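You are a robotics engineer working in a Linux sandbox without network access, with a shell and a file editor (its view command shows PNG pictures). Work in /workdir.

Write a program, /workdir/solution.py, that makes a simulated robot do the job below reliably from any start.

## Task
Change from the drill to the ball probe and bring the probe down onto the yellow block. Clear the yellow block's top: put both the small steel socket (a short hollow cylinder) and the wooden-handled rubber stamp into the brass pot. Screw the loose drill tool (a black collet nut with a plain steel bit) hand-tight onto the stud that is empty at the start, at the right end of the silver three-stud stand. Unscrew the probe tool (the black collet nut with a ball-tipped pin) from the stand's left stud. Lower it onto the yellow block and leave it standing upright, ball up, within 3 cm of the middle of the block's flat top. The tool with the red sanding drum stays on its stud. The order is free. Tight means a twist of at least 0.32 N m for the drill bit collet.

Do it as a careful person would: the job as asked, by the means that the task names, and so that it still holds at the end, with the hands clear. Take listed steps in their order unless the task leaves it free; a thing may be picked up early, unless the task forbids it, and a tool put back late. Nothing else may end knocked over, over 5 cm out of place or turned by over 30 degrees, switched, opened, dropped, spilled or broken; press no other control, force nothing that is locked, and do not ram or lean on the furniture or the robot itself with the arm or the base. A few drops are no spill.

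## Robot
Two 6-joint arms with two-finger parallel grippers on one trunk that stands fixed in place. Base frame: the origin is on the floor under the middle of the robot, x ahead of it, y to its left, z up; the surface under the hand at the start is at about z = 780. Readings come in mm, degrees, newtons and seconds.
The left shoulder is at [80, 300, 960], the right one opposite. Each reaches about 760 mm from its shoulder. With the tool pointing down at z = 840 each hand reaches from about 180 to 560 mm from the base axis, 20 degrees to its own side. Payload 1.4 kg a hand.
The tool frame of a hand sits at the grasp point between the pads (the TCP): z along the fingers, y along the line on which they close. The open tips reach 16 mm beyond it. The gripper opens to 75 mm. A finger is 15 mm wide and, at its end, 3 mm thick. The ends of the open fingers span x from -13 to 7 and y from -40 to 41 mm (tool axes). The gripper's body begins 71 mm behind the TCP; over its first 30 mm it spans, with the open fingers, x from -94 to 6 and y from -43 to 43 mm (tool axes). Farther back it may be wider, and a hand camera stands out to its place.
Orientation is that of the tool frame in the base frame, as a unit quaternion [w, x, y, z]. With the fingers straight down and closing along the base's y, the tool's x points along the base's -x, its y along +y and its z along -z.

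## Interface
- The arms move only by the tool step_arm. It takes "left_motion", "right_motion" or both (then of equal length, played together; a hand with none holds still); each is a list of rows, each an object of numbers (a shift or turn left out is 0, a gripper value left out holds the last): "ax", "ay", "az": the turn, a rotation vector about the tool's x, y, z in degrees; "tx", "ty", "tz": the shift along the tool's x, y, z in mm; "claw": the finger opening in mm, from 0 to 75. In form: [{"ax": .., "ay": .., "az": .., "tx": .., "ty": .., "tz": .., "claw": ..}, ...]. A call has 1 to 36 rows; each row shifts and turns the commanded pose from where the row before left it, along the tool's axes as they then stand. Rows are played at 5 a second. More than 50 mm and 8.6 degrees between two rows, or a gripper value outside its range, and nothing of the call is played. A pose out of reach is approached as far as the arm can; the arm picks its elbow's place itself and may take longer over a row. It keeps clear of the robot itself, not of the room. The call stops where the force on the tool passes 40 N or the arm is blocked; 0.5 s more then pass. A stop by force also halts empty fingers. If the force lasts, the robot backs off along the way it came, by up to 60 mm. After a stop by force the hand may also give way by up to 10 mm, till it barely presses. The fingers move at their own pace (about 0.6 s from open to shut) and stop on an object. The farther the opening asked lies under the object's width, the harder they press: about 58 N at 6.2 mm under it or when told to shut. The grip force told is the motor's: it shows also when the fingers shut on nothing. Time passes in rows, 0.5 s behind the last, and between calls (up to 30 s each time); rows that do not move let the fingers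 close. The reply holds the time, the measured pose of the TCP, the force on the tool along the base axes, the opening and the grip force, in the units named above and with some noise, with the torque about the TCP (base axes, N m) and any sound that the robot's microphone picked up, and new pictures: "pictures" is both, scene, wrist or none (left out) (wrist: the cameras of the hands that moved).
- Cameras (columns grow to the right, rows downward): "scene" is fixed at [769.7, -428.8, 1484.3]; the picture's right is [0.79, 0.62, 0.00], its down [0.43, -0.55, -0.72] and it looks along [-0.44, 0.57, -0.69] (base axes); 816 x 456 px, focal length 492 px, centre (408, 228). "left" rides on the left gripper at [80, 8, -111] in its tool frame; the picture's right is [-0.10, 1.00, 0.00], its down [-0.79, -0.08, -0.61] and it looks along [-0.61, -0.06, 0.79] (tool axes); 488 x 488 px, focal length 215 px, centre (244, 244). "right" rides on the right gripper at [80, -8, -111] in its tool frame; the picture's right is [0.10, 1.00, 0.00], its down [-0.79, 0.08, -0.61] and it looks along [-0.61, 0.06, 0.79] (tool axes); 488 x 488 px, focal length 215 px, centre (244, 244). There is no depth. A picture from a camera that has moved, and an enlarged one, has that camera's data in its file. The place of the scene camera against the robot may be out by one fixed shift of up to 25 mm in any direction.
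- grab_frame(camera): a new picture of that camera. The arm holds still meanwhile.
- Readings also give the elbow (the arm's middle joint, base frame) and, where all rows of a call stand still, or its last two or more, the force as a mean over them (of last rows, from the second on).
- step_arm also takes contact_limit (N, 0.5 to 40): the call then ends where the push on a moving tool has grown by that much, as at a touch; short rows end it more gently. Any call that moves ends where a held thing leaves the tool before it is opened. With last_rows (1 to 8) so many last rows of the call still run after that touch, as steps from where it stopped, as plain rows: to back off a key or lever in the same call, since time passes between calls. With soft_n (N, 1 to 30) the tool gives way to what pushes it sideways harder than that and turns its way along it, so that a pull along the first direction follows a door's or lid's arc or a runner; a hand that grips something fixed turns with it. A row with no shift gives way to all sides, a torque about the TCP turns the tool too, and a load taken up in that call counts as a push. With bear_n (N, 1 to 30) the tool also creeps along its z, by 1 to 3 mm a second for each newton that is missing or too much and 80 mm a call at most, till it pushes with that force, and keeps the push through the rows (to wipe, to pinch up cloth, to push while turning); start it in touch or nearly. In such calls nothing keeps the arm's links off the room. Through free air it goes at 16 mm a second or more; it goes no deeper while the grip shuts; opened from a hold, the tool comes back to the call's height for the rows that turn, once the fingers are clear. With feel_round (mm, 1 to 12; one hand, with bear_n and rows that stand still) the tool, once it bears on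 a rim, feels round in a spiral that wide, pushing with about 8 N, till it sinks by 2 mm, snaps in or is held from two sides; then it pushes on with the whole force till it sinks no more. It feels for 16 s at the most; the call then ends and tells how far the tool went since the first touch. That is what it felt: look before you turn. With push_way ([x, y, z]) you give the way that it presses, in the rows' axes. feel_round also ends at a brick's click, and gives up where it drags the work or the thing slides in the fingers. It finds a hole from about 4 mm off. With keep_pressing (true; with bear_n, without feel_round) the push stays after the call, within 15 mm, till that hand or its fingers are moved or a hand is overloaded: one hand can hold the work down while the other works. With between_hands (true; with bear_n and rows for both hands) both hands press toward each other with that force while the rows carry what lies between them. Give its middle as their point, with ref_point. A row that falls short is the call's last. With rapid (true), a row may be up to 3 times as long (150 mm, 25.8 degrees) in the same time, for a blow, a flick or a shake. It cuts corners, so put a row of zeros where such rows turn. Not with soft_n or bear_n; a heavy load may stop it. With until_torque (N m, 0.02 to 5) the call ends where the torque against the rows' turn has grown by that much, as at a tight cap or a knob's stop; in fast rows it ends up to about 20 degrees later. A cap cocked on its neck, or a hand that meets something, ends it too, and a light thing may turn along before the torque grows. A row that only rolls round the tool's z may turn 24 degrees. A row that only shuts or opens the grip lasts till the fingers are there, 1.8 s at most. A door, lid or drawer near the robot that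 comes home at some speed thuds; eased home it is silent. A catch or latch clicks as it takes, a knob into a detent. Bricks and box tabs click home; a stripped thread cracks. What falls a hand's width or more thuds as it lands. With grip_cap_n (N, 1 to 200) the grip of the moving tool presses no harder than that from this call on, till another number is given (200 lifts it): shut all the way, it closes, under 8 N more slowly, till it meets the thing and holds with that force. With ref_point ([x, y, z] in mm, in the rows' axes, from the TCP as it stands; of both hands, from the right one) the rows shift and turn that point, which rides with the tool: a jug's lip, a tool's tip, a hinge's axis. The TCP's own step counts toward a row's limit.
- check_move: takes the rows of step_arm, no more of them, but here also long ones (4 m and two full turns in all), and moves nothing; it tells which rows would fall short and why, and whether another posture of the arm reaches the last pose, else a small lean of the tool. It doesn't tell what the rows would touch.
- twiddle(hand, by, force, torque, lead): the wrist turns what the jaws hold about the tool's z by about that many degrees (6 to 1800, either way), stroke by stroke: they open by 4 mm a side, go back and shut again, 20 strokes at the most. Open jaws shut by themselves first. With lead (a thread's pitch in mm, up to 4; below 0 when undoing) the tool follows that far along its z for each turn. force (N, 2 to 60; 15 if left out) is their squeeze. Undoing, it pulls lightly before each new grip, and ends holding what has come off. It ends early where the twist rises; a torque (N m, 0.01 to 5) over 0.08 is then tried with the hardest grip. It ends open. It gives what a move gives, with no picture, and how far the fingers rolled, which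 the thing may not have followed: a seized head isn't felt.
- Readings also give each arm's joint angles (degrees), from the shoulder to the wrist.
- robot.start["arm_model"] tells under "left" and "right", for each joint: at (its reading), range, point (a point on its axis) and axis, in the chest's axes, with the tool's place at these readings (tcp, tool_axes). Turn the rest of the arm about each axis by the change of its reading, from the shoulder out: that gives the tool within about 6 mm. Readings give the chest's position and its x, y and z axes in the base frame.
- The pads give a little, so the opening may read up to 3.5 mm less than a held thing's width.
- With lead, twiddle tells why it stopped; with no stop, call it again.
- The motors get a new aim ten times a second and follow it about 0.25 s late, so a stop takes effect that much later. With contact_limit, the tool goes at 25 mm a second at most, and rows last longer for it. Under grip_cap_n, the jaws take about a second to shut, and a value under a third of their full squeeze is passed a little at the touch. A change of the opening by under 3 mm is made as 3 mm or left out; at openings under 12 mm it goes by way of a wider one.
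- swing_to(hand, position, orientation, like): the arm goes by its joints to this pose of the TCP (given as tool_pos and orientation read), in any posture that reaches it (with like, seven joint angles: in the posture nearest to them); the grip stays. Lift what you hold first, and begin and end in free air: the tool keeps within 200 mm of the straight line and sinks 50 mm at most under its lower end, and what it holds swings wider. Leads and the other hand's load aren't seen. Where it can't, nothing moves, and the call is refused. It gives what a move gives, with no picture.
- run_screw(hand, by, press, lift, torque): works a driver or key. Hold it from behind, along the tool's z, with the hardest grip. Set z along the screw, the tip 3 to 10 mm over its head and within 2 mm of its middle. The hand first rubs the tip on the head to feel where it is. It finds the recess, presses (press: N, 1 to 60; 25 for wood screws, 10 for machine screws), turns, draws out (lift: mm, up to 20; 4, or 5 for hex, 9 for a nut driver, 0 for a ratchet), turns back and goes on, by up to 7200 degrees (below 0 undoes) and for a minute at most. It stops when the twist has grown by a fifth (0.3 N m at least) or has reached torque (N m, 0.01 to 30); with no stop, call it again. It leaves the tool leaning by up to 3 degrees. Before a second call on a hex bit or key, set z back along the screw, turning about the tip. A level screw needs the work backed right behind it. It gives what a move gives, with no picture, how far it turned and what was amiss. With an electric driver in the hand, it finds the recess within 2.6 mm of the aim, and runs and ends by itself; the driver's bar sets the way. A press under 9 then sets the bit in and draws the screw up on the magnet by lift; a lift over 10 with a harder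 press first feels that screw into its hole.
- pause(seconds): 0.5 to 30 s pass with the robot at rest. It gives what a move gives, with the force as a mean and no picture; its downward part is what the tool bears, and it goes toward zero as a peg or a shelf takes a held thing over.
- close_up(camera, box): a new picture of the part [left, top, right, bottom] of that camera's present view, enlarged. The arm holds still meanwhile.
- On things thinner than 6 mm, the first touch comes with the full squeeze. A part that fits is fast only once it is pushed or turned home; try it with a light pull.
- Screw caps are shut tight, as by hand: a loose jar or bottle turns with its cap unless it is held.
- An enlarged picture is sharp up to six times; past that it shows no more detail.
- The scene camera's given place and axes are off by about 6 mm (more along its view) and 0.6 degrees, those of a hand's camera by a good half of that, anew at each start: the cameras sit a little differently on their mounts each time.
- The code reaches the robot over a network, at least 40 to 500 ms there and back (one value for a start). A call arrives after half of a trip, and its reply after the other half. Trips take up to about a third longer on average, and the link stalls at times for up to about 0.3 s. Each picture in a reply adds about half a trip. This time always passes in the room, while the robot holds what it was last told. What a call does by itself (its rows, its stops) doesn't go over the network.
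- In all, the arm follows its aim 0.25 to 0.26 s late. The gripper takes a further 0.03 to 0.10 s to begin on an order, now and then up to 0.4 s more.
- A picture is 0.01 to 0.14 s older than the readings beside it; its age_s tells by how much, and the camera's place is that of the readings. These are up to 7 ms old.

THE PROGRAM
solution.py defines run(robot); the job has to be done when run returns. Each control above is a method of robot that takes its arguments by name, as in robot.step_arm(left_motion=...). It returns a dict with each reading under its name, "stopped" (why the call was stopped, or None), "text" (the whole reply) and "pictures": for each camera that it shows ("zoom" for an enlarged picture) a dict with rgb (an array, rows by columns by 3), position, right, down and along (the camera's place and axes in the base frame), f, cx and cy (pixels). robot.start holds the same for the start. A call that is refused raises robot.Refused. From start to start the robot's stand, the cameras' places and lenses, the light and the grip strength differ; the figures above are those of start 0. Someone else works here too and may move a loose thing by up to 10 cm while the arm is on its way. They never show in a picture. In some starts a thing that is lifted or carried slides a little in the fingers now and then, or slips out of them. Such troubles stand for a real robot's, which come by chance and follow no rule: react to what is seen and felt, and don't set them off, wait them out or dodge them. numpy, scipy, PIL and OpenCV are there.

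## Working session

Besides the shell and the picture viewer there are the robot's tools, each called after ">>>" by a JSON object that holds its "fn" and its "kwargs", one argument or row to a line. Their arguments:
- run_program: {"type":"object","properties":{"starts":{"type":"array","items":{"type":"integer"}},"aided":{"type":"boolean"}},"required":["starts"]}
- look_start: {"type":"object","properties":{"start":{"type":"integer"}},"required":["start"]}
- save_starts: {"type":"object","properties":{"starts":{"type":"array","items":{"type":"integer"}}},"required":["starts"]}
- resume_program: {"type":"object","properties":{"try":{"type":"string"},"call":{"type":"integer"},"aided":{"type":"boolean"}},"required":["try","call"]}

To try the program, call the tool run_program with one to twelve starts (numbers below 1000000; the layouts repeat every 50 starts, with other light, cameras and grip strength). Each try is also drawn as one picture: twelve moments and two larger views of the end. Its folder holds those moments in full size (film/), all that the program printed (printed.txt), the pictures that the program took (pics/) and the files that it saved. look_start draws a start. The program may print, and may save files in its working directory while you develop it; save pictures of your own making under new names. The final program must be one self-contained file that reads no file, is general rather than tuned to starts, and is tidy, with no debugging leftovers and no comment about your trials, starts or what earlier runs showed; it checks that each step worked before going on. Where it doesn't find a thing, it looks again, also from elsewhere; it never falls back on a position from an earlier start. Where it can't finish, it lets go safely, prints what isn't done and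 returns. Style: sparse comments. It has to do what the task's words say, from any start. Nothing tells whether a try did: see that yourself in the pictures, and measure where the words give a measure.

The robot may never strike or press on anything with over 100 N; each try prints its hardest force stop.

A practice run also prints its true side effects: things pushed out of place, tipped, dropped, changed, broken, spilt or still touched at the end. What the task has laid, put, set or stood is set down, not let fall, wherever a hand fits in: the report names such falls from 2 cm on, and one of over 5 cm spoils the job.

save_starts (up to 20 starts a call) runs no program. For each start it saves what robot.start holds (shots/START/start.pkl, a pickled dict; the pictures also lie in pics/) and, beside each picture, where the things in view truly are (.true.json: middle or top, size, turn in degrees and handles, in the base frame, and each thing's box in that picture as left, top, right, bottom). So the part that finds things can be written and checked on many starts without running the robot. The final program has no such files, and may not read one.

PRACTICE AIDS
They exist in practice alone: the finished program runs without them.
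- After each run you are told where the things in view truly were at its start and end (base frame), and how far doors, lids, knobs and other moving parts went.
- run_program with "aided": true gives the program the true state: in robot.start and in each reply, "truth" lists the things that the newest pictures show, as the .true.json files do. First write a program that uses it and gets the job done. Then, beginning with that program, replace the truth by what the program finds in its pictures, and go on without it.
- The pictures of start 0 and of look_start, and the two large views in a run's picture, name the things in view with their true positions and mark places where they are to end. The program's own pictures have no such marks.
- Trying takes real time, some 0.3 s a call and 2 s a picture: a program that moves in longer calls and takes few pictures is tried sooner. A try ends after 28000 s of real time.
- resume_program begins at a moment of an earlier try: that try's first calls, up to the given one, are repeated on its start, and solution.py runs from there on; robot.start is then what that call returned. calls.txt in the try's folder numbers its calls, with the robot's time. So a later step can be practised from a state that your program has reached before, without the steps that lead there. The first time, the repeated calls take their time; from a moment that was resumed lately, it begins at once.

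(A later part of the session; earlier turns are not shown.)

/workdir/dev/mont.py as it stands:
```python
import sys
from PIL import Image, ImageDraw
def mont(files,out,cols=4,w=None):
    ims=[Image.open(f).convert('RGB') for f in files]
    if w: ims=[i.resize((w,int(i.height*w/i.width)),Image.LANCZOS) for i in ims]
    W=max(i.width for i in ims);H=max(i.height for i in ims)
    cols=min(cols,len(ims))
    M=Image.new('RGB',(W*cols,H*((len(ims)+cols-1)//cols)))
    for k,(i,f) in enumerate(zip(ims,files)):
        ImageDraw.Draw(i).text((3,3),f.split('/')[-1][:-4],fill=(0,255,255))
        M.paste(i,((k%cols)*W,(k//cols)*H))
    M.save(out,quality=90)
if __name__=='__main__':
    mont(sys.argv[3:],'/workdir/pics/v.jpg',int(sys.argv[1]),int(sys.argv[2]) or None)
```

```bash
cd /workdir; cat src/c_arm.py
```

```text
# ---------------------------------------------------------------- arm

NO_ERROR = np.zeros(9)
SLACK = np.array([0.14, 0.7, 0.33, 0.18, 0.13, 0.14])


def rows_for(twist, bend, step):
    """How many rows a move takes at a step length; the elbow's bend counts too, since a fast elbow makes the hand dip."""
    return max(norm(twist[:3]) / step, norm(twist[3:]) / 6, 4 * abs(bend) / step)


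def upright(grip, place, heading):
    """Hand pose that puts a thing held with that grip on a place."""
    back = grip.inv
    return place @ Pose(R=turn(Z * (heading + 90 - bearing(place.R @ back.R @ Y)))) @ back


class Arm:
    """One arm. Poses are true poses: the readings with the calibrated joint and base errors taken out."""

    def __init__(self, cell, side):
        self.cell, self.side = cell, side
        self.sign = 1 if side == "left" else -1
        model, chest = cell.reading["arm_model"][side], cell.reading["chest position"]
        self.real = norm(np.array(model["axis"])) > 0.5
        self.zero, self.limits, self.axes, points = (np.array(model[k])[self.real] for k in ("at", "range", "axis", "point"))
        self.points, self.axes = points + chest, unit(self.axes)
        self.cross = [np.cross(np.eye(3), axis) for axis in self.axes]
        self.tool = Pose(np.add(model["tcp"], chest), square(model["tool_axes"]))
        self.error, self.lead = NO_ERROR, np.zeros(6)
        self.wide = View(cell.reading["pictures"][side])
        self.mount = self.pose.inv @ self.wide.pose
        self.lens, self.clarity = self.reported.inv @ self.wide.pose.p, 0.55
        palm = np.median(self.wide.log[-50:-10, 220:268], axis=(0, 1))
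        self.grey = palm - palm[1] - (0.03, 0, -0.05)
        self.home, self.away = Pose((290, self.sign * 360, 980), aimed(self.sign * 15, 10)), False
        self.held, self.grip, self.source, self.fixes, self.bodies = None, None, None, [], {}

    def reads(self, key):
        return np.array(self.cell.reading[f"{self.side}_{key}"], float)

    @property
    def reported(self):
        return Pose(self.reads("tool_pos"), Rotation.from_quat(np.roll(self.reads("orientation"), -1)).as_matrix())

    @property
    def joints(self):
        q = self.reads("joint angles")[self.real]
        tool, J = self.forward(q, NO_ERROR)
        return q + J[:3].T @ np.linalg.solve(J[:3] @ J[:3].T + 4 * np.eye(3), self.reads("tool_pos") - tool.p)

    @property
    def opening(self):
        return float(self.reads("grip_width"))

    @property
    def pose(self):
        return self.forward(self.joints)[0]

    @property
    def heading(self):
        return wrap(bearing(self.pose.R @ Y) - 90)

    def forward(self, q, error=None):
        error = self.error if error is None else error
        link, axes, points = Pose(error[6:]), [], []
        for axis, K, point, a in zip(self.axes, self.cross, self.points, np.radians(q + error[:6] - self.zero)):
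            axes.append(link.R @ axis)
            points.append(link @ point)
            R = np.eye(3) + np.sin(a) * K + (1 - np.cos(a)) * K @ K
            link = link @ Pose(point - R @ point, R)
        tool = link @ self.tool
        return tool, np.vstack([np.radians(np.cross(axes, tool.p - points)).T, np.transpose(axes)])

    def solve(self, pose, spare=22.0, q=None):
        """Joint angles for a pose with the elbow bent that much beyond straight, or None."""
        low, high = self.limits[:, 0] + 2, self.limits[:, 1] - 2
        low[2] = STRAIGHT_ELBOW + spare
        weight = np.array([1, 1, 1, 4, 4, 4])
        if q is None:
            q = np.r_[-self.sign * self.heading_to(pose.p), self.zero[1:]]
        for _ in range(16):
            tool, J = self.forward(q)
            miss, J = tool.twist_to(pose) * weight, J * weight[:, None]
            if norm(miss) < 0.03:
                return q
            step = np.linalg.solve(J.T @ J + 0.002 * np.eye(6), J.T @ miss)
            q = np.clip(q + step * min(1, 30 / abs(step).max()), low, high)
        return None

    def heading_to(self, point):
        return bearing(point - self.points[0])

    def body(self, opening):
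        key = round(opening / 2)
        if key not in self.bodies:
            self.bodies[key] = np.vstack([shape.skin(9 if shape in PALM + CAMERA else 4) + at
                                          for shape, at in hand_parts(2 * key) + [(shape, 0) for shape in CAMERA]])
        return self.bodies[key]

    def gap(self, P, ignore=()):
        """How far points are from everything; the pot counts as wider, since a finger could hook its rim."""
        gaps = [thing.distance(P) - 5 * (thing is self.cell.pot) for thing in self.cell.things() if thing not in ignore]
        return min(40, P[:, 2].min() - TABLE, *gaps)

    def clearance(self, pose, opening):
        load = [self.grip @ self.held.skin] if self.held else []
        return self.gap(pose @ np.vstack([self.body(opening), *load]))

    def choose(self, candidates, opening, ignore=(), rise=25.0, margin=10.0):
        """The best of (cost, pose, ...) that is in reach, also that much higher, and free; or None.
        The fingers may come as near to things as they like, the rest of the hand keeps the margin."""
        best, P = None, self.body(opening)
        fingers = P[:, 2] > -55
        for cost, pose, *rest in sorted(candidates, key=lambda item: item[0]):
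            if best and cost > best[0]:
                break
            if (q := self.solve(pose, 9 + margin)) is not None and self.solve(pose + rise * Z, 9 + margin, q) is not None:
                room = min(self.gap(pose @ P[fingers], ignore) + 2, self.gap(pose @ P[~fingers], ignore) - margin)
                cost += 2 * max(0, 8 - room) + 0.8 * max(0, STRAIGHT_ELBOW + 42 - q[2])
                if room > 0 and (not best or cost < best[0]):
                    best = cost, pose, *rest
        return best

    def play(self, rows, **options):
        reply = self.cell.call("step_arm", **{f"{self.side}_motion": rows}, **options)
        if self.held and self.opening < 10:
            lost, self.held = self.held, None
            lost.pose, lost.lost = self.pose @ self.grip, True
            raise Trouble(f"the {lost.name} slipped out of the fingers")
        if reply["stopped"] and "until_torque" not in options:
            raise Trouble(f"the {self.side} hand was stopped")
        return reply["stopped"]

    def follow(self, path, claw=None, lead=True, **options):
        """Runs through joint angles, leading each joint by the slack of its friction; gives the reason if stopped."""
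        rows, q, stopped = [], self.joints, None
        last = self.forward(q + self.lead, NO_ERROR)[0]
        for target in path:
            moves = lead & ((abs(target - q) > 0.1) | ((target - q) * self.lead > 0.9 * SLACK * abs(target - q)))
            self.lead, q = np.where(moves, SLACK * np.sign(target - q), self.lead), np.where(moves, target, q)
            pose = self.forward(target + self.lead, NO_ERROR)[0]
            step, last = last.inv @ pose, pose
            n = int(max(norm(step.p) / 48, norm(turn_of(step.R)) / 8.4)) + 1
            part = turn(turn_of(step.R) / n)
            for k in range(n):
                values = np.r_[step.p / n @ np.linalg.matrix_power(part, k), turn_of(part)]
                rows.append(dict(zip(("tx", "ty", "tz", "ax", "ay", "az"), values.tolist())))
        if claw is not None:
            rows[0]["claw"] = float(np.clip(claw, 0, 75))
        while rows and not stopped:
            stopped, rows = self.play(rows[:36], **options), rows[36:]
        if not stopped:
            self.lead = np.clip(self.lead + path[-1] - self.joints, -SLACK, SLACK)
        return stopped

    def through(self, poses, **options):
        path = [self.joints]
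        for pose in poses:
            path.append(self.solve(pose, 3, path[-1]))
            if path[-1] is None:
                raise Trouble(f"the {self.side} arm does not reach {pose.p.round()}")
        return self.follow(path[1:], **options)

    def line(self, goal, step=15.0, lead=True):
        start, J = self.forward(self.joints)
        twist = start.twist_to(goal)
        n = int(min(rows_for(twist, (np.linalg.pinv(J) @ twist)[2], step), 30)) + 1
        self.through([start.moved(twist * (k + 1) / n) for k in range(n)], lead=lead)

    def settle(self, goal, within=1.0, tries=5):
        """Small moves till the hand is that near, twice that in height."""
        for _ in range(tries):
            miss = self.pose.twist_to(goal)
            if norm(miss * (1, 1, 0.5, 1, 1, 0.5)) < within:
                break
            self.line(goal)
            self.expect(goal, max(22, 0.8 * norm(miss[:3])))

    def expect(self, goal, within):
        if norm(self.pose.p - goal.p) > within:
            raise Trouble(f"the {self.side} hand is held back")

    def sink(self, goal):
        """Goes down to a pose without sideways corrections at the end, which would upset the height."""
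        self.line(goal + 4 * Z, 5)
        if norm((self.pose.p - goal.p)[:2]) > 2.5:
            self.line(goal + 3 * Z)
        for k in range(4):
            if (left := self.pose.p[2] - goal.p[2]) > 1:
                self.line(self.pose + -min(left, 5) * Z, lead=not k)
        self.expect(goal, 14)

    def feel(self, way, most, first=4.0):
        """Moves up or down by that way, or till it is held back by most mm; gives the way made and that lag."""
        start, sign, asked, made = self.pose.p[2], np.sign(way), 0.0, 0.0
        while made < abs(way) and asked - made < most + 8 * (-sign * self.reads("contact_force")[2] < 3.5):
            step = 4.0 if asked else first
            self.line(self.pose + sign * step * Z, 5, lead=not asked)
            asked, made = asked + step, sign * (self.pose.p[2] - start)
        return made, asked - made

    def ease(self, lag):
        """Takes a push away without lifting the hand."""
        if lag > 4:
            self.line(self.pose + (lag - 3) * Z, lead=False)

    def upright(self, place, heading):
        return upright(self.grip, place, heading)

    def claw(self, opening):
        self.play([{"claw": float(np.clip(opening, 0, 75))}, {}])

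    def above(self, pose, rise):
        """The pose that much higher, drawn in as far as the reach asks."""
        inward = unit((self.points[0] - pose.p) * (1, 1, 0))
        for back in range(0, 200, 8):
            if self.solve(higher := pose + Z * max(0, rise) + inward * back, 18) is not None:
                return higher
        return pose

    def route(self, goal, opening):
        """The lowest path to the goal that keeps clear of everything, slower near things and toward each stop."""
        start, end = self.pose, self.solve(goal, 12)
        if end is None:
            return None
        room = [self.clearance(pose, opening) for pose in (start, goal)]
        best = (-4.0, None)
        for height in [0, *np.arange(min(start.p[2], goal.p[2]) + 25, 1060, 25)]:
            high = [self.solve(self.above(pose, height - pose.p[2]), 3) for pose in (start, goal) if height]
            stops = [self.joints, *high, end]
            if any(q is None for q in stops):
                continue
            path, worst = [], 0.0
            for a, b in zip(stops, stops[1:]):
                t, pose, gap = 0.0, self.forward(a)[0], 10.0
                while t < 1 and worst > best[0] and abs(b - a).max() > 0.3:
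                    speed = self.forward(a + t * (b - a))[1] @ (b - a)
                    step = np.clip(min(gap, 5 + (1 - t) * norm(speed[:3]) / 3), 10, 32)
                    t = min(1, t + 1 / rows_for(speed, (b - a)[2], step))
                    path.append(a + t * (b - a))
                    pose = self.forward(path[-1])[0]
                    gap = self.clearance(pose, opening)
                    need = min(22, *(r + 0.3 * norm(pose.p - at.p) for r, at in zip(room, (start, goal))))
                    worst = min(worst, gap - need)
                path += path[-1:] * (b is not end)
            if worst > best[0]:
                best = worst, path or [end]
            if worst > -1:
                break
        return best[1]

    def travel(self, goal, claw=None):
        if claw and self.held:
            raise Trouble(f"the {self.side} hand still holds the {self.held.name}")
        if goal is not self.home:
            self.away = True
            self.cell.other(self).park()
        for _ in range(4):
            if path := self.route(goal, max(self.opening, claw or 0)):
                self.follow(path, claw)
                if norm(self.pose.p - goal.p) < 20:
                    return
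            elif self.pose.p[2] < TABLE + 200:
                self.line(self.above(self.pose, 35), 10)
        raise Trouble(f"the {self.side} arm has no free way to {goal.p.round()}")

    def park(self):
        if self.away:
            self.travel(self.home)
        self.away = False

    def look(self, point=None, reach=50.0):
        """A picture from the hand, enlarged to show that much around the point."""
        self.wide.pose = self.pose @ self.mount
        picture = self.cell.picture(self.side, self.wide, point, reach)
        if norm(self.reported @ self.lens - picture["position"]) > 1:
            self.cell.call("pause", seconds=0.7)
            picture = self.cell.picture(self.side, self.wide, point, reach)
            self.lens = self.reported.inv @ picture["position"]
        pose = self.pose
        blockers = [Thing("hand", hand_parts(self.opening), pose=pose)]
        if self.held:
            self.held.pose = pose @ self.grip
            blockers.append(self.held)
        return View(picture, pose @ self.mount, self.grey, blockers)

    def look_in_hand(self, point, reach):
        view = self.look(self.pose @ point, reach)
        view.pose, view.blockers[0].pose = self.mount, Pose()
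        del view.blockers[1:]
        return view

    def calibrate_mount(self):
        """Corrects the camera's place by where it shows the fingers, till they have shown clearly."""
        if self.clarity < 0.85:
            shift, share = find_fingers(self.look_in_hand(np.array([-5, 0, -8]), 85), self.opening)
            if share > self.clarity:
                self.mount, self.clarity = self.mount + -shift, share

    def viewpoint(self, point, distance, zenith, aside=0.0):
        """A free pose from which the point shows above the fingers, as near to that zenith angle as can be."""
        ahead = min(17, zenith)
        for more, farther in itertools.product(range(0, 64, 4), (0, 40, 90)):
            R = aimed(self.heading_to(point) + aside, zenith + more - ahead)
            pose = Pose(point - R @ (self.mount.p + (distance + farther) * (turn(-ahead * Y) @ Z)), R)
            if self.solve(pose) is not None and self.clearance(pose, 75) > 25:
                return pose
        raise Trouble(f"the {self.side} hand has no view of {np.round(point)}")
```

```bash
cd /workdir; cat src/b_vision.py
```

```text
# ---------------------------------------------------------------- vision

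# Ranges of brightness, hue and saturation.
ANY = (-999, 999)
BRICK, BRASS, WOOD = (ANY, (8, 38), (0.36, 9)), (ANY, (58, 100), (0.4, 9)), (ANY, (35, 66), (0.25, 9))
YELLOW, BLACK, STEEL = (ANY, (45, 110), (0.2, 9)), ((-9, 0.1), ANY, (-1, 0.15)), (ANY, ANY, (-1, 0.27))
DARK = ((-9, -0.8), ANY, ANY)
WAYS = np.arange(8) * np.pi / 8


class View:
    """A picture with its camera pose (x right, y down, z along) and what blocks its sight."""

    def __init__(self, picture, pose=None, grey=np.zeros(3), blockers=()):
        self.pose = pose or Pose(picture["position"], square([picture[k] for k in ("right", "down", "along")]))
        self.f, self.c = picture["f"], np.array([picture["cx"], picture["cy"]]) - 0.5
        self.log = cv2.GaussianBlur(np.log(picture["rgb"].astype(np.float32) + 20), (0, 0), 0.8)
        self.extent = np.array(self.log.shape[1::-1])
        self.grey, self.blockers = grey, list(blockers)

    def project(self, P):
        local = self.pose.inv @ P
        return self.c + self.f * local[..., :2] / np.maximum(local[..., 2:], 1)

    def rays(self, uv):
        return np.concatenate([(uv - self.c) / self.f, np.ones_like(uv[..., :1])], -1) @ self.pose.R.T

    def cast(self, uv, plane):
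        rays = self.rays(uv)
        return self.pose.p + rays * ((plane.p - self.pose.p) @ plane.axis / (rays @ plane.axis))[..., None]

    def scale(self, point):
        return self.f / max((point - self.pose.p) @ self.pose.axis, 40)

    def shows(self, P, others=()):
        uv = self.project(P)
        seen = ((uv > 2) & (uv < self.extent - 3)).all(-1)
        for thing in [*self.blockers, *others]:
            seen[seen] = ~thing.hides(P[seen], self.pose.p)
        return seen

    def sample(self, uv):
        uv = uv.astype(np.float32)
        return cv2.remap(self.log, uv[..., 0], uv[..., 1], cv2.INTER_LINEAR, borderMode=cv2.BORDER_REPLICATE)

    def normals(self, P, T):
        uv = self.project(P)
        t = unit(self.project(P + 0.1 * T) - uv)
        return uv, np.c_[-t[:, 1], t[:, 0]]

    def tones(self):
        """Brightness against the picture's median, hue (0 red, 90 yellow) and saturation."""
        r, g, b = np.moveaxis(cv2.blur(self.log, (3, 3)) - self.grey, -1, 0)
        return g - np.median(g), np.degrees(np.arctan2(g - b, r - g)), np.hypot(r - g, g - b)

    def mask(self, *colours):
        """Pixels that have any of the colours; all pixels if none is given."""
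        tones = self.tones()
        inside = [np.all([(tone > low) & (tone < high) for tone, (low, high) in zip(tones, colour)], axis=0)
                  for colour in colours or [(ANY, ANY, ANY)]]
        return np.any(inside, axis=0)

    def edge_maps(self, pixels):
        """Edge strength in eight directions, spread over that many pixels."""
        smooth = cv2.GaussianBlur(self.log, (0, 0), max(0.5, pixels / 5))
        gx, gy = (cv2.Sobel(smooth, -1, *d) * max(1, pixels / 5) / 8 for d in ((1, 0), (0, 1)))
        across = [np.minimum(norm(gx * np.cos(a) + gy * np.sin(a)) / 0.08, 1) for a in WAYS]
        spread = np.ones((2 * int(pixels / 2) + 1,) * 2)
        return np.array([cv2.dilate((across[k] - 0.8 * across[k - 4]).astype(np.float32), spread) for k in range(8)])

    def nearest_edges(self, uv, normal, reach):
        """Offset and weight of the best edge along each normal; edges that run askew do not count."""
        steps = np.arange(-reach - 1, reach + 1.01, 0.5)
        line = uv[:, None] + normal[:, None] * steps[:, None]
        sideways = normal[:, None, ::-1] * (1.5, -1.5)
        profiles = [self.sample(line + k * sideways) for k in (-1, 0, 1)]
        profile, skew = sum(profiles) / 3, norm(profiles[0] - profiles[2])[:, 1:-1] / 3
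        slope, steps = norm(profile[:, 2:] - profile[:, :-2]), steps[2:-2]
        before, here, after = slope[:, :-2], slope[:, 1:-1], slope[:, 2:]
        peaks = (here >= before) & (here > after) & (skew[:, 1:-1] < 0.55 * here)
        merit = np.minimum(here, 0.2) * peaks * np.exp(-1.5 * (steps / reach) ** 2)
        best = np.arange(len(uv)), merit.argmax(1)
        a, b, c = before[best], here[best], after[best]
        offset = steps[best[1]] + 0.25 * (a - c) / np.minimum(a - 2 * b + c, -1e-6)
        found = merit[best] > 0.015
        return np.where(found, offset, 0), np.minimum(b / 0.1, 1) * found


def align(outline, pose, view, sd, reaches, slack=0.35):
    """Fits a pose so that outline(pose) lies on edges; gives it, the share that does and its information."""
    prior, stiffness = pose, np.diag(1 / np.square(sd))
    for reach in reaches:
        P, T = outline(pose)
        if len(P) <= 5:
            return pose, 0.0, stiffness
        scale, local = view.scale(P.mean(0)), pose.inv @ P
        uv, normal = view.normals(P, T)
        pixels = np.clip(reach * scale, 2, 30)
        offset, weight = view.nearest_edges(uv, normal, pixels)
        target = uv + normal * offset[:, None]
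        for _ in range(3):
            P = pose @ local
            uv = view.project(P)
            miss = ((target - uv) * normal).sum(1)
            rate = np.stack([((view.project(P + 0.01 * e) - uv) * normal).sum(1) / 0.01 for e in np.eye(3)], 1)
            J = np.c_[rate, np.radians(np.cross(P - pose.p, rate))]
            w = weight / (1 + (miss / (0.4 * pixels)) ** 2) ** 2 / (0.6 * pixels) ** 2
            info = J.T @ (J * w[:, None])
            pose = pose.moved(np.linalg.solve(info + stiffness, stiffness @ pose.twist_to(prior) + J.T @ (w * miss)))
    near = abs(miss) < max(1.0, slack * scale)
    # Edges have to show in every direction, or a groove in the bench would pass for a lying part.
    facing = (normal @ [np.cos(WAYS), np.sin(WAYS)]) ** 4 + 1e-6
    weakest = ((near & (weight > 0.3)) @ facing / facing.sum(0)).min()
    return pose, min((near & (weight > 0.2)).mean(), weakest + 0.25), info


def fit(thing, pose, view, sd, others=(), reaches=(4, 3, 2, 1.2, 0.8)):
    def outline(pose):
        step = max(1.0, 2 / view.scale(pose @ thing.centre), thing.size / 60)
        P, T = thing.outline(pose, view.pose.p, step)
        seen = view.shows(P, others)
        return P[seen], T[seen]

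    return align(outline, pose, view, sd, reaches, max(0.35, thing.size / 90))


def best_first(matches):
    return sorted(matches, key=lambda match: -match[0])


def lookup(image, uv, *layer):
    u, v = np.moveaxis(uv.round().astype(int), -1, 0)
    h, w = image.shape[-2:]
    return image[(*layer, v.clip(0, h - 1), u.clip(0, w - 1))] * ((u >= 0) & (u < w) & (v >= 0) & (v < h))


def edge_scores(view, maps, P, T, shifts):
    """Mean edge strength under the outline for each shift of it."""
    normal = view.normals(P, T)[1]
    way = np.round(np.arctan2(normal[:, 1], normal[:, 0]) * 8 / np.pi).astype(int) % 8
    return lookup(maps, view.project(P + shifts[:, None]), way).mean(1)


def scan(thing, view, places, attitudes, step, count, mask):
    """The best few poses among all attitudes shifted to all places, by edges and colour."""
    places = places[view.shows(places + attitudes[0] @ thing.centre)]
    maps, scored = {}, []
    cells = np.unique((places + 25) // 50, axis=0, return_inverse=True)[1].ravel()
    for cell, attitude in itertools.product(np.unique(cells), attitudes):
        here = places[cells == cell]
        colour = lookup(mask, view.project(attitude @ thing.stance.spots + here[:, None])).mean(1)
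        here, colour = here[colour > 0.45], colour[colour > 0.45]
        if len(here):
            middle = attitude + here.mean(0)
            pixels = 2 * int(np.clip(step * view.scale(middle.p) / 2 + 0.5, 1, 8)) + 1
            if pixels not in maps:
                maps[pixels] = view.edge_maps(pixels)
            P, T = thing.outline(middle, view.pose.p, max(2.0, thing.size / 20))
            score = edge_scores(view, maps[pixels], P, T, here - here.mean(0)) * (0.5 + colour / 2)
            scored += [(score[i], attitude + here[i]) for i in np.argsort(-score)[:12]]
    best = []
    for _, pose in best_first(scored):
        gaps = [other.twist_to(pose) for other in best]
        if all(norm(gap[:3]) > 2 * step or norm(gap[3:]) > 20 for gap in gaps):
            best.append(pose)
        if len(best) == count:
            break
    return best


def detect(thing, view, places, attitudes, step, sd, others=(), colour=(), guesses=(), count=4, shown=0.4):
    """Matches as (share of the outline found, pose, information), the best first."""
    matches, mask = [], view.mask(*colour)
    reaches = [r * max(1, step / 3) for r in (4, 3, 2)] + [2, 1.2, 0.8]
    for guess in [*guesses, *scan(thing, view, places, attitudes, step, count, mask)]:
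        pose, share, info = fit(thing, guess, view, sd, others, reaches)
        share *= min(1, view.shows(thing.outline(pose, view.pose.p, thing.size / 15)[0], others).mean() / shown)
        spots = pose @ thing.stance.spots
        if not colour or lookup(mask, view.project(spots[view.shows(spots, others)])).sum() > 0.4 * len(spots):
            matches.append((share, pose, info))
    return best_first(matches) or [(0.0, None, None)]


def finger_outline(opening):
    lines = [(FINGER_EDGE + opening / 2 * Y) * (1, side, 1) for side in (1, -1)]
    return joined(along(a, b, 1.0) for line in lines for a, b in zip(line, line[1:]))


def find_fingers(view, opening):
    """Shift of the fingers from where a view in the tool frame should show them, and the share of their edges found."""
    P, T = finger_outline(opening)
    depths = np.arange(-16, 17, 2.0)[:, None] * view.pose.axis
    shifts = ((grid((0, 0), 12, 1.0) @ view.pose.R[:, :2].T)[:, None] + depths).reshape(-1, 3)
    scores = edge_scores(view, view.edge_maps(3), P[::3], T[::3], shifts)
    guess = Pose(shifts[scores.argmax()])
    pose, share, _ = align(lambda pose: (pose @ P, T), guess, view, [5] * 3 + [0.01] * 3, (1.5, 1, 0.7, 0.7))
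    return pose.p, share


def ring_pixels(view, others):
    """Pixels of long dark grey lines on bright yellow."""
    light, _, saturation = view.tones()
    yellow = view.mask(YELLOW)
    if not yellow.any():
        return np.zeros((0, 2))
    level = np.percentile(light[yellow], 75)
    yellow &= light > level - 0.45
    disc = cv2.getStructuringElement(cv2.MORPH_ELLIPSE, (27, 27))
    dark = cv2.morphologyEx(yellow.astype(np.uint8), cv2.MORPH_CLOSE, disc) > 0
    dark &= (light < level - 0.3) & (saturation < 0.8 * np.median(saturation[yellow]))
    _, labels, stats, _ = cv2.connectedComponentsWithStats(dark.astype(np.uint8))
    uv = np.argwhere(dark & (norm(stats[:, 2:4]) > 60)[labels])[:, ::-1].astype(float)
    return uv[view.shows(view.cast(uv, Pose((TABLE + 55) * Z)), others)]
```

```bash
cd /workdir; sed -n 140,420p runs/042_start120/log.txt | grep -vE "^#[0-9]+ t=" | cut -c1-170
```

```text
X> tighten
X< tighten 1.0
#116 close_up {'camera': 'right', 'box': [175, 102, 313, 240]}
   detect[31] drill tool [388.4  -6.  818.3] [ 0.   0.  -0.1] share 0.93 0.3s
X> let_go
X> put_in_pot socket
X> search brass pot
X> search socket
X> pick socket
#118 close_up {'camera': 'right', 'box': [181, 97, 313, 230]}
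   detect[32] socket [573.8 145.4 842.5] [ 4.5  0.5 -0. ] share 0.90 0.5s
#124 close_up {'camera': 'right', 'box': [202, 164, 283, 245]}
   detect[33] socket [573.8 145.4 842.5] [ 4.5  0.5 -0. ] share 0.00 0.1s
X! pick: the socket was not where it had been
X! put_in_pot: the socket was not where it had been
X> back_off
X> put_in_pot socket
X> search brass pot
X> search socket
#126 grab_frame {'camera': 'right'}
   detect[34] socket share 0.00 0.2s
   detect[35] socket [577.8 146.9 836. ] [ 3.6  0.5 -0. ] share 0.67 0.5s
   detect[36] socket lying share 0.00 0.3s
   detect[37] socket lying [596.3 151.3 835.7] [ 4.5  0.2 13.4] share 0.55 1.4s
#127 close_up {'camera': 'right', 'box': [193, 46, 285, 138]}
   detect[38] socket [571.4 145.1 840.2] [ 4.2 -0.2  0. ] share 0.97 0.3s
#128 close_up {'camera': 'right', 'box': [196, 59, 278, 141]}
   detect[39] socket lying [583.1 149.6 843.6] [ 3.4  6.4 21.1] share 0.63 0.4s
#129 close_up {'camera': 'right', 'box': [228, 106, 309, 187]}
#131 close_up {'camera': 'right', 'box': [228, 106, 309, 187]}
   detect[40] socket [638.9 199.5 849.1] [ 4.5  0.4 -0. ] share 0.53 0.4s
#132 close_up {'camera': 'right', 'box': [121, 63, 203, 144]}
   detect[41] socket lying [630.5  97.2 828.9] [  0.2   2.2 -95.4] share 0.54 0.4s
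#133 close_up {'camera': 'right', 'box': [199, 69, 281, 150]}
   detect[42] socket [590.2 153.4 831.2] [ 4.7 -0.3  0. ] share 0.59 0.3s
#135 close_up {'camera': 'scene', 'box': [427, 141, 563, 217]}
   detect[43] socket [573.  137.8 848.5] [4.4 0.  0. ] share 0.70 0.3s
#136 close_up {'camera': 'scene', 'box': [435, 139, 571, 215]}
   detect[44] socket lying [583.4 155.9 829.2] [ 6.6  2.9 57.2] share 0.31 0.4s
X> pick socket
#138 close_up {'camera': 'right', 'box': [173, 100, 303, 231]}
   detect[45] socket [571.8 146.  840. ] [ 4.1  0.2 -0. ] share 0.88 0.5s
#142 close_up {'camera': 'right', 'box': [202, 165, 283, 246]}
   detect[46] socket [571.8 146.  840. ] [ 4.1  0.2 -0. ] share 0.00 0.1s
X! pick: the socket was not where it had been
X! put_in_pot: the socket was not where it had been
X> back_off
X> put_in_pot socket
X> search brass pot
X> search socket
#144 close_up {'camera': 'right', 'box': [24, 0, 464, 440]}
   detect[47] socket [557.4 271.5 780. ] [ 0.  -0.1  0. ] share 0.12 0.3s
   detect[48] socket [585.8 151.1 835.2] [4.4 0.2 0. ] share 0.69 0.6s
   detect[49] socket lying share 0.00 0.4s
   detect[50] socket lying [561.2  69.3 828.9] [  2.7   2.9 -94.3] share 0.26 1.2s
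#145 close_up {'camera': 'right', 'box': [200, 73, 284, 157]}
   detect[51] socket [571.4 145.1 841. ] [ 4.4 -0.3  0. ] share 0.95 0.3s
#146 close_up {'camera': 'right', 'box': [196, 62, 287, 153]}
   detect[52] socket [571.4 145.  841.1] [ 4.4 -0.3  0. ] share 0.95 0.3s
#147 close_up {'camera': 'right', 'box': [228, 115, 309, 196]}
   detect[53] socket [658.9 209.7 840.9] [ 4.2  0.6 -0. ] share 0.50 0.3s
#149 close_up {'camera': 'scene', 'box': [428, 141, 564, 217]}
   detect[54] socket [572.9 137.7 848.7] [ 4.5 -0.1  0. ] share 0.68 0.3s
#150 close_up {'camera': 'scene', 'box': [429, 141, 565, 217]}
   detect[55] socket [573.1 138.2 848. ] [4.4 0.  0. ] share 0.68 0.2s
X> pick socket
#152 close_up {'camera': 'right', 'box': [173, 102, 303, 232]}
   detect[56] socket [570.6 145.4 840.4] [4.3 0.  0. ] share 0.85 0.4s
#156 close_up {'camera': 'right', 'box': [201, 164, 283, 245]}
   detect[57] socket [570.6 145.4 840.4] [4.3 0.  0. ] share 0.00 0.1s
X! pick: the socket was not where it had been
X! put_in_pot: the socket was not where it had been
X> back_off
X> put_in_pot socket
X> search brass pot
X> search socket
#158 close_up {'camera': 'right', 'box': [22, 0, 464, 443]}
   detect[58] socket [557.2 271.4 780. ] [ 0. -0. -0.] share 0.10 0.2s
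   detect[59] socket [578.7 147.7 836.1] [ 4.   0.6 -0. ] share 0.61 0.5s
   detect[60] socket lying share 0.00 0.3s
   detect[61] socket lying [605.  157.2 836.2] [ 3.8  4.1 15.6] share 0.49 1.3s
#159 close_up {'camera': 'right', 'box': [197, 68, 285, 155]}
   detect[62] socket [570.8 145.3 840.6] [ 4.4 -0.2  0. ] share 0.94 0.3s
#160 close_up {'camera': 'right', 'box': [201, 83, 282, 164]}
   detect[63] socket lying [603.8 158.3 836.8] [ 3.6  4.7 21.2] share 0.55 0.3s
#161 close_up {'camera': 'right', 'box': [228, 115, 309, 196]}
   detect[64] socket [644.6 202.4 840.8] [ 4.3  0.9 -0. ] share 0.51 0.3s
#163 close_up {'camera': 'scene', 'box': [427, 141, 563, 217]}
   detect[65] socket [572.8 137.6 848.8] [ 4.5 -0.   0. ] share 0.72 0.3s
X> pick socket
#165 close_up {'camera': 'right', 'box': [174, 100, 304, 230]}
   detect[66] socket [585.5 151.4 834.3] [ 4.1 -0.1  0. ] share 0.82 0.5s
#170 close_up {'camera': 'right', 'box': [201, 163, 283, 245]}
   detect[67] socket [585.5 151.4 834.3] [ 4.1 -0.1  0. ] share 0.00 0.1s
X! pick: the socket was not where it had been
X! put_in_pot: the socket was not where it had been
X> back_off
X> let_go
X> put_in_pot socket
X> search brass pot
X> search socket
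#172 close_up {'camera': 'right', 'box': [42, 0, 456, 415]}
   detect[68] socket [545.1 261.7 780. ] [ 0.  0. -0.] share 0.18 0.3s
   detect[69] socket [588.2 151.8 835.8] [ 4.3  0.2 -0. ] share 0.71 0.7s
   detect[70] socket lying share 0.00 0.5s
   detect[71] socket lying [617.3 160.2 835.9] [ 4.5  0.9 17. ] share 0.57 1.5s
#173 close_up {'camera': 'right', 'box': [203, 89, 289, 175]}
   detect[72] socket [572.3 144.8 841.5] [ 4.3 -0.2  0. ] share 0.94 0.4s
#174 close_up {'camera': 'right', 'box': [203, 102, 284, 183]}
   detect[73] socket lying [625.6 167.3 830.7] [ 4.8 -0.4 21.9] share 0.52 0.4s
#175 close_up {'camera': 'right', 'box': [129, 76, 215, 162]}
   detect[74] socket lying [609.3  98.5 824.6] [  -0.9    0.2 -100.7] share 0.88 0.4s
#177 close_up {'camera': 'scene', 'box': [429, 140, 565, 216]}
   detect[75] socket [572.9 137.7 848.6] [4.5 0.  0. ] share 0.72 0.4s
#178 close_up {'camera': 'scene', 'box': [442, 161, 578, 237]}
   detect[76] socket lying [595.8 108.4 837.7] [ -0.8   0.3 -62.8] share 0.42 0.4s
X> pick socket
#180 close_up {'camera': 'right', 'box': [177, 99, 308, 230]}
   detect[77] socket [571.1 145.2 840.4] [ 4.3 -0.   0. ] share 0.85 0.4s
#183 close_up {'camera': 'right', 'box': [204, 165, 285, 246]}
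   detect[78] socket [571.1 145.2 840.4] [ 4.3 -0.   0. ] share 0.00 0.1s
X! pick: the socket was not where it had been
X! put_in_pot: the socket was not where it had been
X> back_off
X> let_go
X> put_in_pot socket
X> search brass pot
X> search socket
#185 close_up {'camera': 'right', 'box': [25, 0, 464, 439]}
   detect[79] socket [557.6 273.4 780. ] [-0. -0.  0.] share 0.14 0.3s
   detect[80] socket [583.9 149.  835.6] [4.5 0.1 0. ] share 0.60 0.5s
   detect[81] socket lying [545.2 274.3 780.1] [ 0.6 -1.8 41.2] share 0.34 0.4s
   detect[82] socket lying [651.6  96.  831.1] [  6.4   5.9 -96.6] share 0.49 1.1s
#186 close_up {'camera': 'right', 'box': [199, 67, 284, 152]}
   detect[83] socket [571.2 145.3 841.4] [ 4.4 -0.4  0. ] share 0.94 0.3s
#187 close_up {'camera': 'right', 'box': [124, 84, 205, 165]}
   detect[84] socket lying [652.2  97.  830.7] [  4.9   6.3 -98.7] share 0.54 0.3s
#188 close_up {'camera': 'right', 'box': [202, 79, 283, 160]}
#190 close_up {'camera': 'right', 'box': [202, 79, 283, 160]}
   detect[85] socket lying [599.8 156.2 838.8] [ 3.8  3.4 20.3] share 0.60 0.4s
#191 close_up {'camera': 'right', 'box': [198, 59, 289, 150]}
   detect[86] socket [571.1 144.9 840.7] [ 4.3 -0.2  0. ] share 0.95 0.3s
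#192 close_up {'camera': 'right', 'box': [229, 116, 310, 197]}
   detect[87] socket [661.5 210.7 839.2] [4.6 0.1 0. ] share 0.51 0.4s
#194 close_up {'camera': 'scene', 'box': [427, 141, 563, 217]}
   detect[88] socket [572.6 137.  849.5] [ 4.5 -0.1  0. ] share 0.74 0.3s
#195 close_up {'camera': 'scene', 'box': [428, 141, 564, 217]}
   detect[89] socket [573.2 138.2 848. ] [ 4.5 -0.1  0. ] share 0.68 0.3s
#196 close_up {'camera': 'scene', 'box': [438, 137, 574, 213]}
   detect[90] socket lying [591.7 156.9 829.8] [  4.1   7.2 -28. ] share 0.24 0.3s
X> pick socket
#198 close_up {'camera': 'right', 'box': [176, 99, 307, 229]}
   detect[91] socket [571.3 144.8 840.8] [ 4.4 -0.1  0. ] share 0.85 0.4s
#201 close_up {'camera': 'right', 'box': [203, 163, 284, 244]}
   detect[92] socket [571.3 144.8 840.8] [ 4.4 -0.1  0. ] share 0.00 0.1s
X! pick: the socket was not where it had been
X! put_in_pot: the socket was not where it had been
X> back_off
X> let_go
X> put_in_pot socket
X> search brass pot
X> search socket
#203 close_up {'camera': 'right', 'box': [33, 0, 459, 426]}
#205 close_up {'camera': 'right', 'box': [33, 0, 459, 426]}
   detect[93] socket [557.5 270.3 780. ] [ 0. -0. -0.] share 0.19 0.2s
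   detect[94] socket [579.3 147.3 837. ] [ 4. -0.  0.] share 0.59 0.4s
   detect[95] socket lying [526.4 266.9 780.1] [  2.1   3.8 -58.6] share 0.34 0.3s
   detect[96] socket lying [560.2  70.7 829.3] [  3.2   3.3 -91.1] share 0.17 1.0s
#206 close_up {'camera': 'right', 'box': [201, 76, 286, 161]}
   detect[97] socket [571.  144.8 840.7] [ 4.3 -0.3  0. ] share 0.96 0.3s
#207 close_up {'camera': 'right', 'box': [229, 118, 310, 200]}
   detect[98] socket [646.1 202.4 840.2] [ 4.1  1.1 -0. ] share 0.50 0.3s
#208 close_up {'camera': 'right', 'box': [391, 0, 483, 93]}
   detect[99] socket lying [525.6 266.7 780.1] [  4.7   8.9 -55. ] share 0.23 0.3s
#209 close_up {'camera': 'right', 'box': [375, 2, 457, 84]}
   detect[100] socket lying [553.7 278.1 786.8] [ 1.3 -4.2 40.1] share 0.28 0.3s
#211 close_up {'camera': 'scene', 'box': [427, 141, 563, 217]}
   detect[101] socket [574.8 141.5 843.7] [ 3.9 -0.   0. ] share 0.64 0.3s
X> pick socket
#213 close_up {'camera': 'right', 'box': [174, 105, 304, 235]}
#215 close_up {'camera': 'right', 'box': [174, 105, 304, 235]}
   detect[102] socket [572.4 146.1 840.5] [ 4.   0.5 -0. ] share 0.94 0.4s
#219 close_up {'camera': 'right', 'box': [201, 164, 282, 245]}
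   detect[103] socket [572.4 146.1 840.5] [ 4.   0.5 -0. ] share 0.00 0.1s
X! pick: the socket was not where it had been
X! put_in_pot: the socket was not where it had been
X> back_off
X> let_go
X> put_in_pot socket
X> search brass pot
X> search socket
#221 close_up {'camera': 'right', 'box': [22, 0, 463, 441]}
#223 close_up {'camera': 'right', 'box': [22, 0, 463, 441]}
   detect[104] socket share 0.00 0.2s
   detect[105] socket [584.5 148.8 835.2] [4.4 0.  0. ] share 0.65 0.5s
   detect[106] socket lying [544.7 273.4 780. ] [ 0.4 -1.3 41.1] share 0.35 0.4s
   detect[107] socket lying share 0.00 1.2s
#224 close_up {'camera': 'right', 'box': [197, 73, 282, 158]}
   detect[108] socket [571.5 145.3 840.7] [ 4.3 -0.3  0. ] share 0.95 0.3s
#225 close_up {'camera': 'right', 'box': [228, 118, 310, 200]}
   detect[109] socket [646.3 203.6 841.3] [ 4.1  1.1 -0. ] share 0.50 0.3s
#226 close_up {'camera': 'right', 'box': [375, 0, 460, 85]}
   detect[110] socket lying [554.  278.3 786.8] [ 1.3 -4.1 40. ] share 0.26 0.3s
#228 close_up {'camera': 'scene', 'box': [428, 141, 564, 217]}
   detect[111] socket [573.3 138.6 847.5] [ 4.4 -0.   0. ] share 0.66 0.3s
X> pick socket
#230 close_up {'camera': 'right', 'box': [174, 99, 305, 230]}
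   detect[112] socket [570.9 145.2 840.3] [ 4.4 -0.1  0. ] share 0.87 0.4s
#233 close_up {'camera': 'right', 'box': [202, 161, 284, 243]}
   detect[113] socket [570.9 145.2 840.3] [ 4.4 -0.1  0. ] share 0.00 0.1s
X! pick: the socket was not where it had been
X! put_in_pot: the socket was not where it had been
X> back_off
```

```bash
cd /workdir; ls runs/042_start120 | head -20; cd dev; python mont.py 3 500 ../runs/042_start120/fit032* ../runs/042_start120/fit033* ../runs/042_start120/fit034* ../runs/042_start120/fit045* ../runs/042_start120/fit046* ../runs/042_start120/fit054*; sed -n 160,176p ../runs/042_start120/log.txt | cut -c1-200
```

```text
calls.pkl
calls.txt
film
film.png
fit001_stand.jpg
fit002_stand.jpg
fit003_stand.jpg
fit004_stand.jpg
fit005_stand.jpg
fit006_stand.jpg
fit007_stand.jpg
fit008_stamp.jpg
fit009_stamp.jpg
fit010_stamp.jpg
fit011_stamp.jpg
fit012_socket.jpg
fit013_socket.jpg
fit014_socket.jpg
fit015_socket.jpg
fit016_brass.jpg
X> let_go
X> put_in_pot socket
X> search brass pot
X> search socket
X> pick socket
#117 t=255.5 step_arm r n=25 [39.8]  p=[573.1, 144.6, 910.4] F=[11.2, 10.7, 0.2] M=[-0.13, 0.11, 0.01] w=40.0 g=0.1
#118 close_up {'camera': 'right', 'box': [181, 97, 313, 230]}
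   detect[32] socket [573.8 145.4 842.5] [ 4.5  0.5 -0. ] share 0.90 0.5s
#119 t=257.4 step_arm r n=1   p=[573.3, 146.0, 913.0] F=[-1.6, -2.0, -1.3] M=[-0.01, -0.01, 0.01] w=40.0 g=0.0
#120 t=258.7 step_arm r n=3   p=[573.3, 147.7, 899.4] F=[-0.2, 0.9, 2.5] M=[-0.08, 0.05, 0.01] w=40.0 g=0.0
#121 t=259.8 step_arm r n=1   p=[571.4, 147.6, 882.4] F=[0.6, -0.5, -0.2] M=[-0.03, 0.03, -0.05] w=40.0 g=0.0
#122 t=260.7 step_arm r n=1   p=[571.0, 147.8, 883.8] F=[-5.2, -6.3, -2.8] M=[0.05, -0.07, -0.02] w=40.0 g=0.0
#123 t=261.7 step_arm r n=1   p=[572.5, 148.4, 888.9] F=[8.2, 9.2, -1.1] M=[-0.11, 0.02, 0.0] w=40.0 g=0.1
#124 close_up {'camera': 'right', 'box': [202, 164, 283, 245]}
   detect[33] socket [573.8 145.4 842.5] [ 4.5  0.5 -0. ] share 0.00 0.1s
X! pick: the socket was not where it had been
X! put_in_pot: the socket was not where it had been
```

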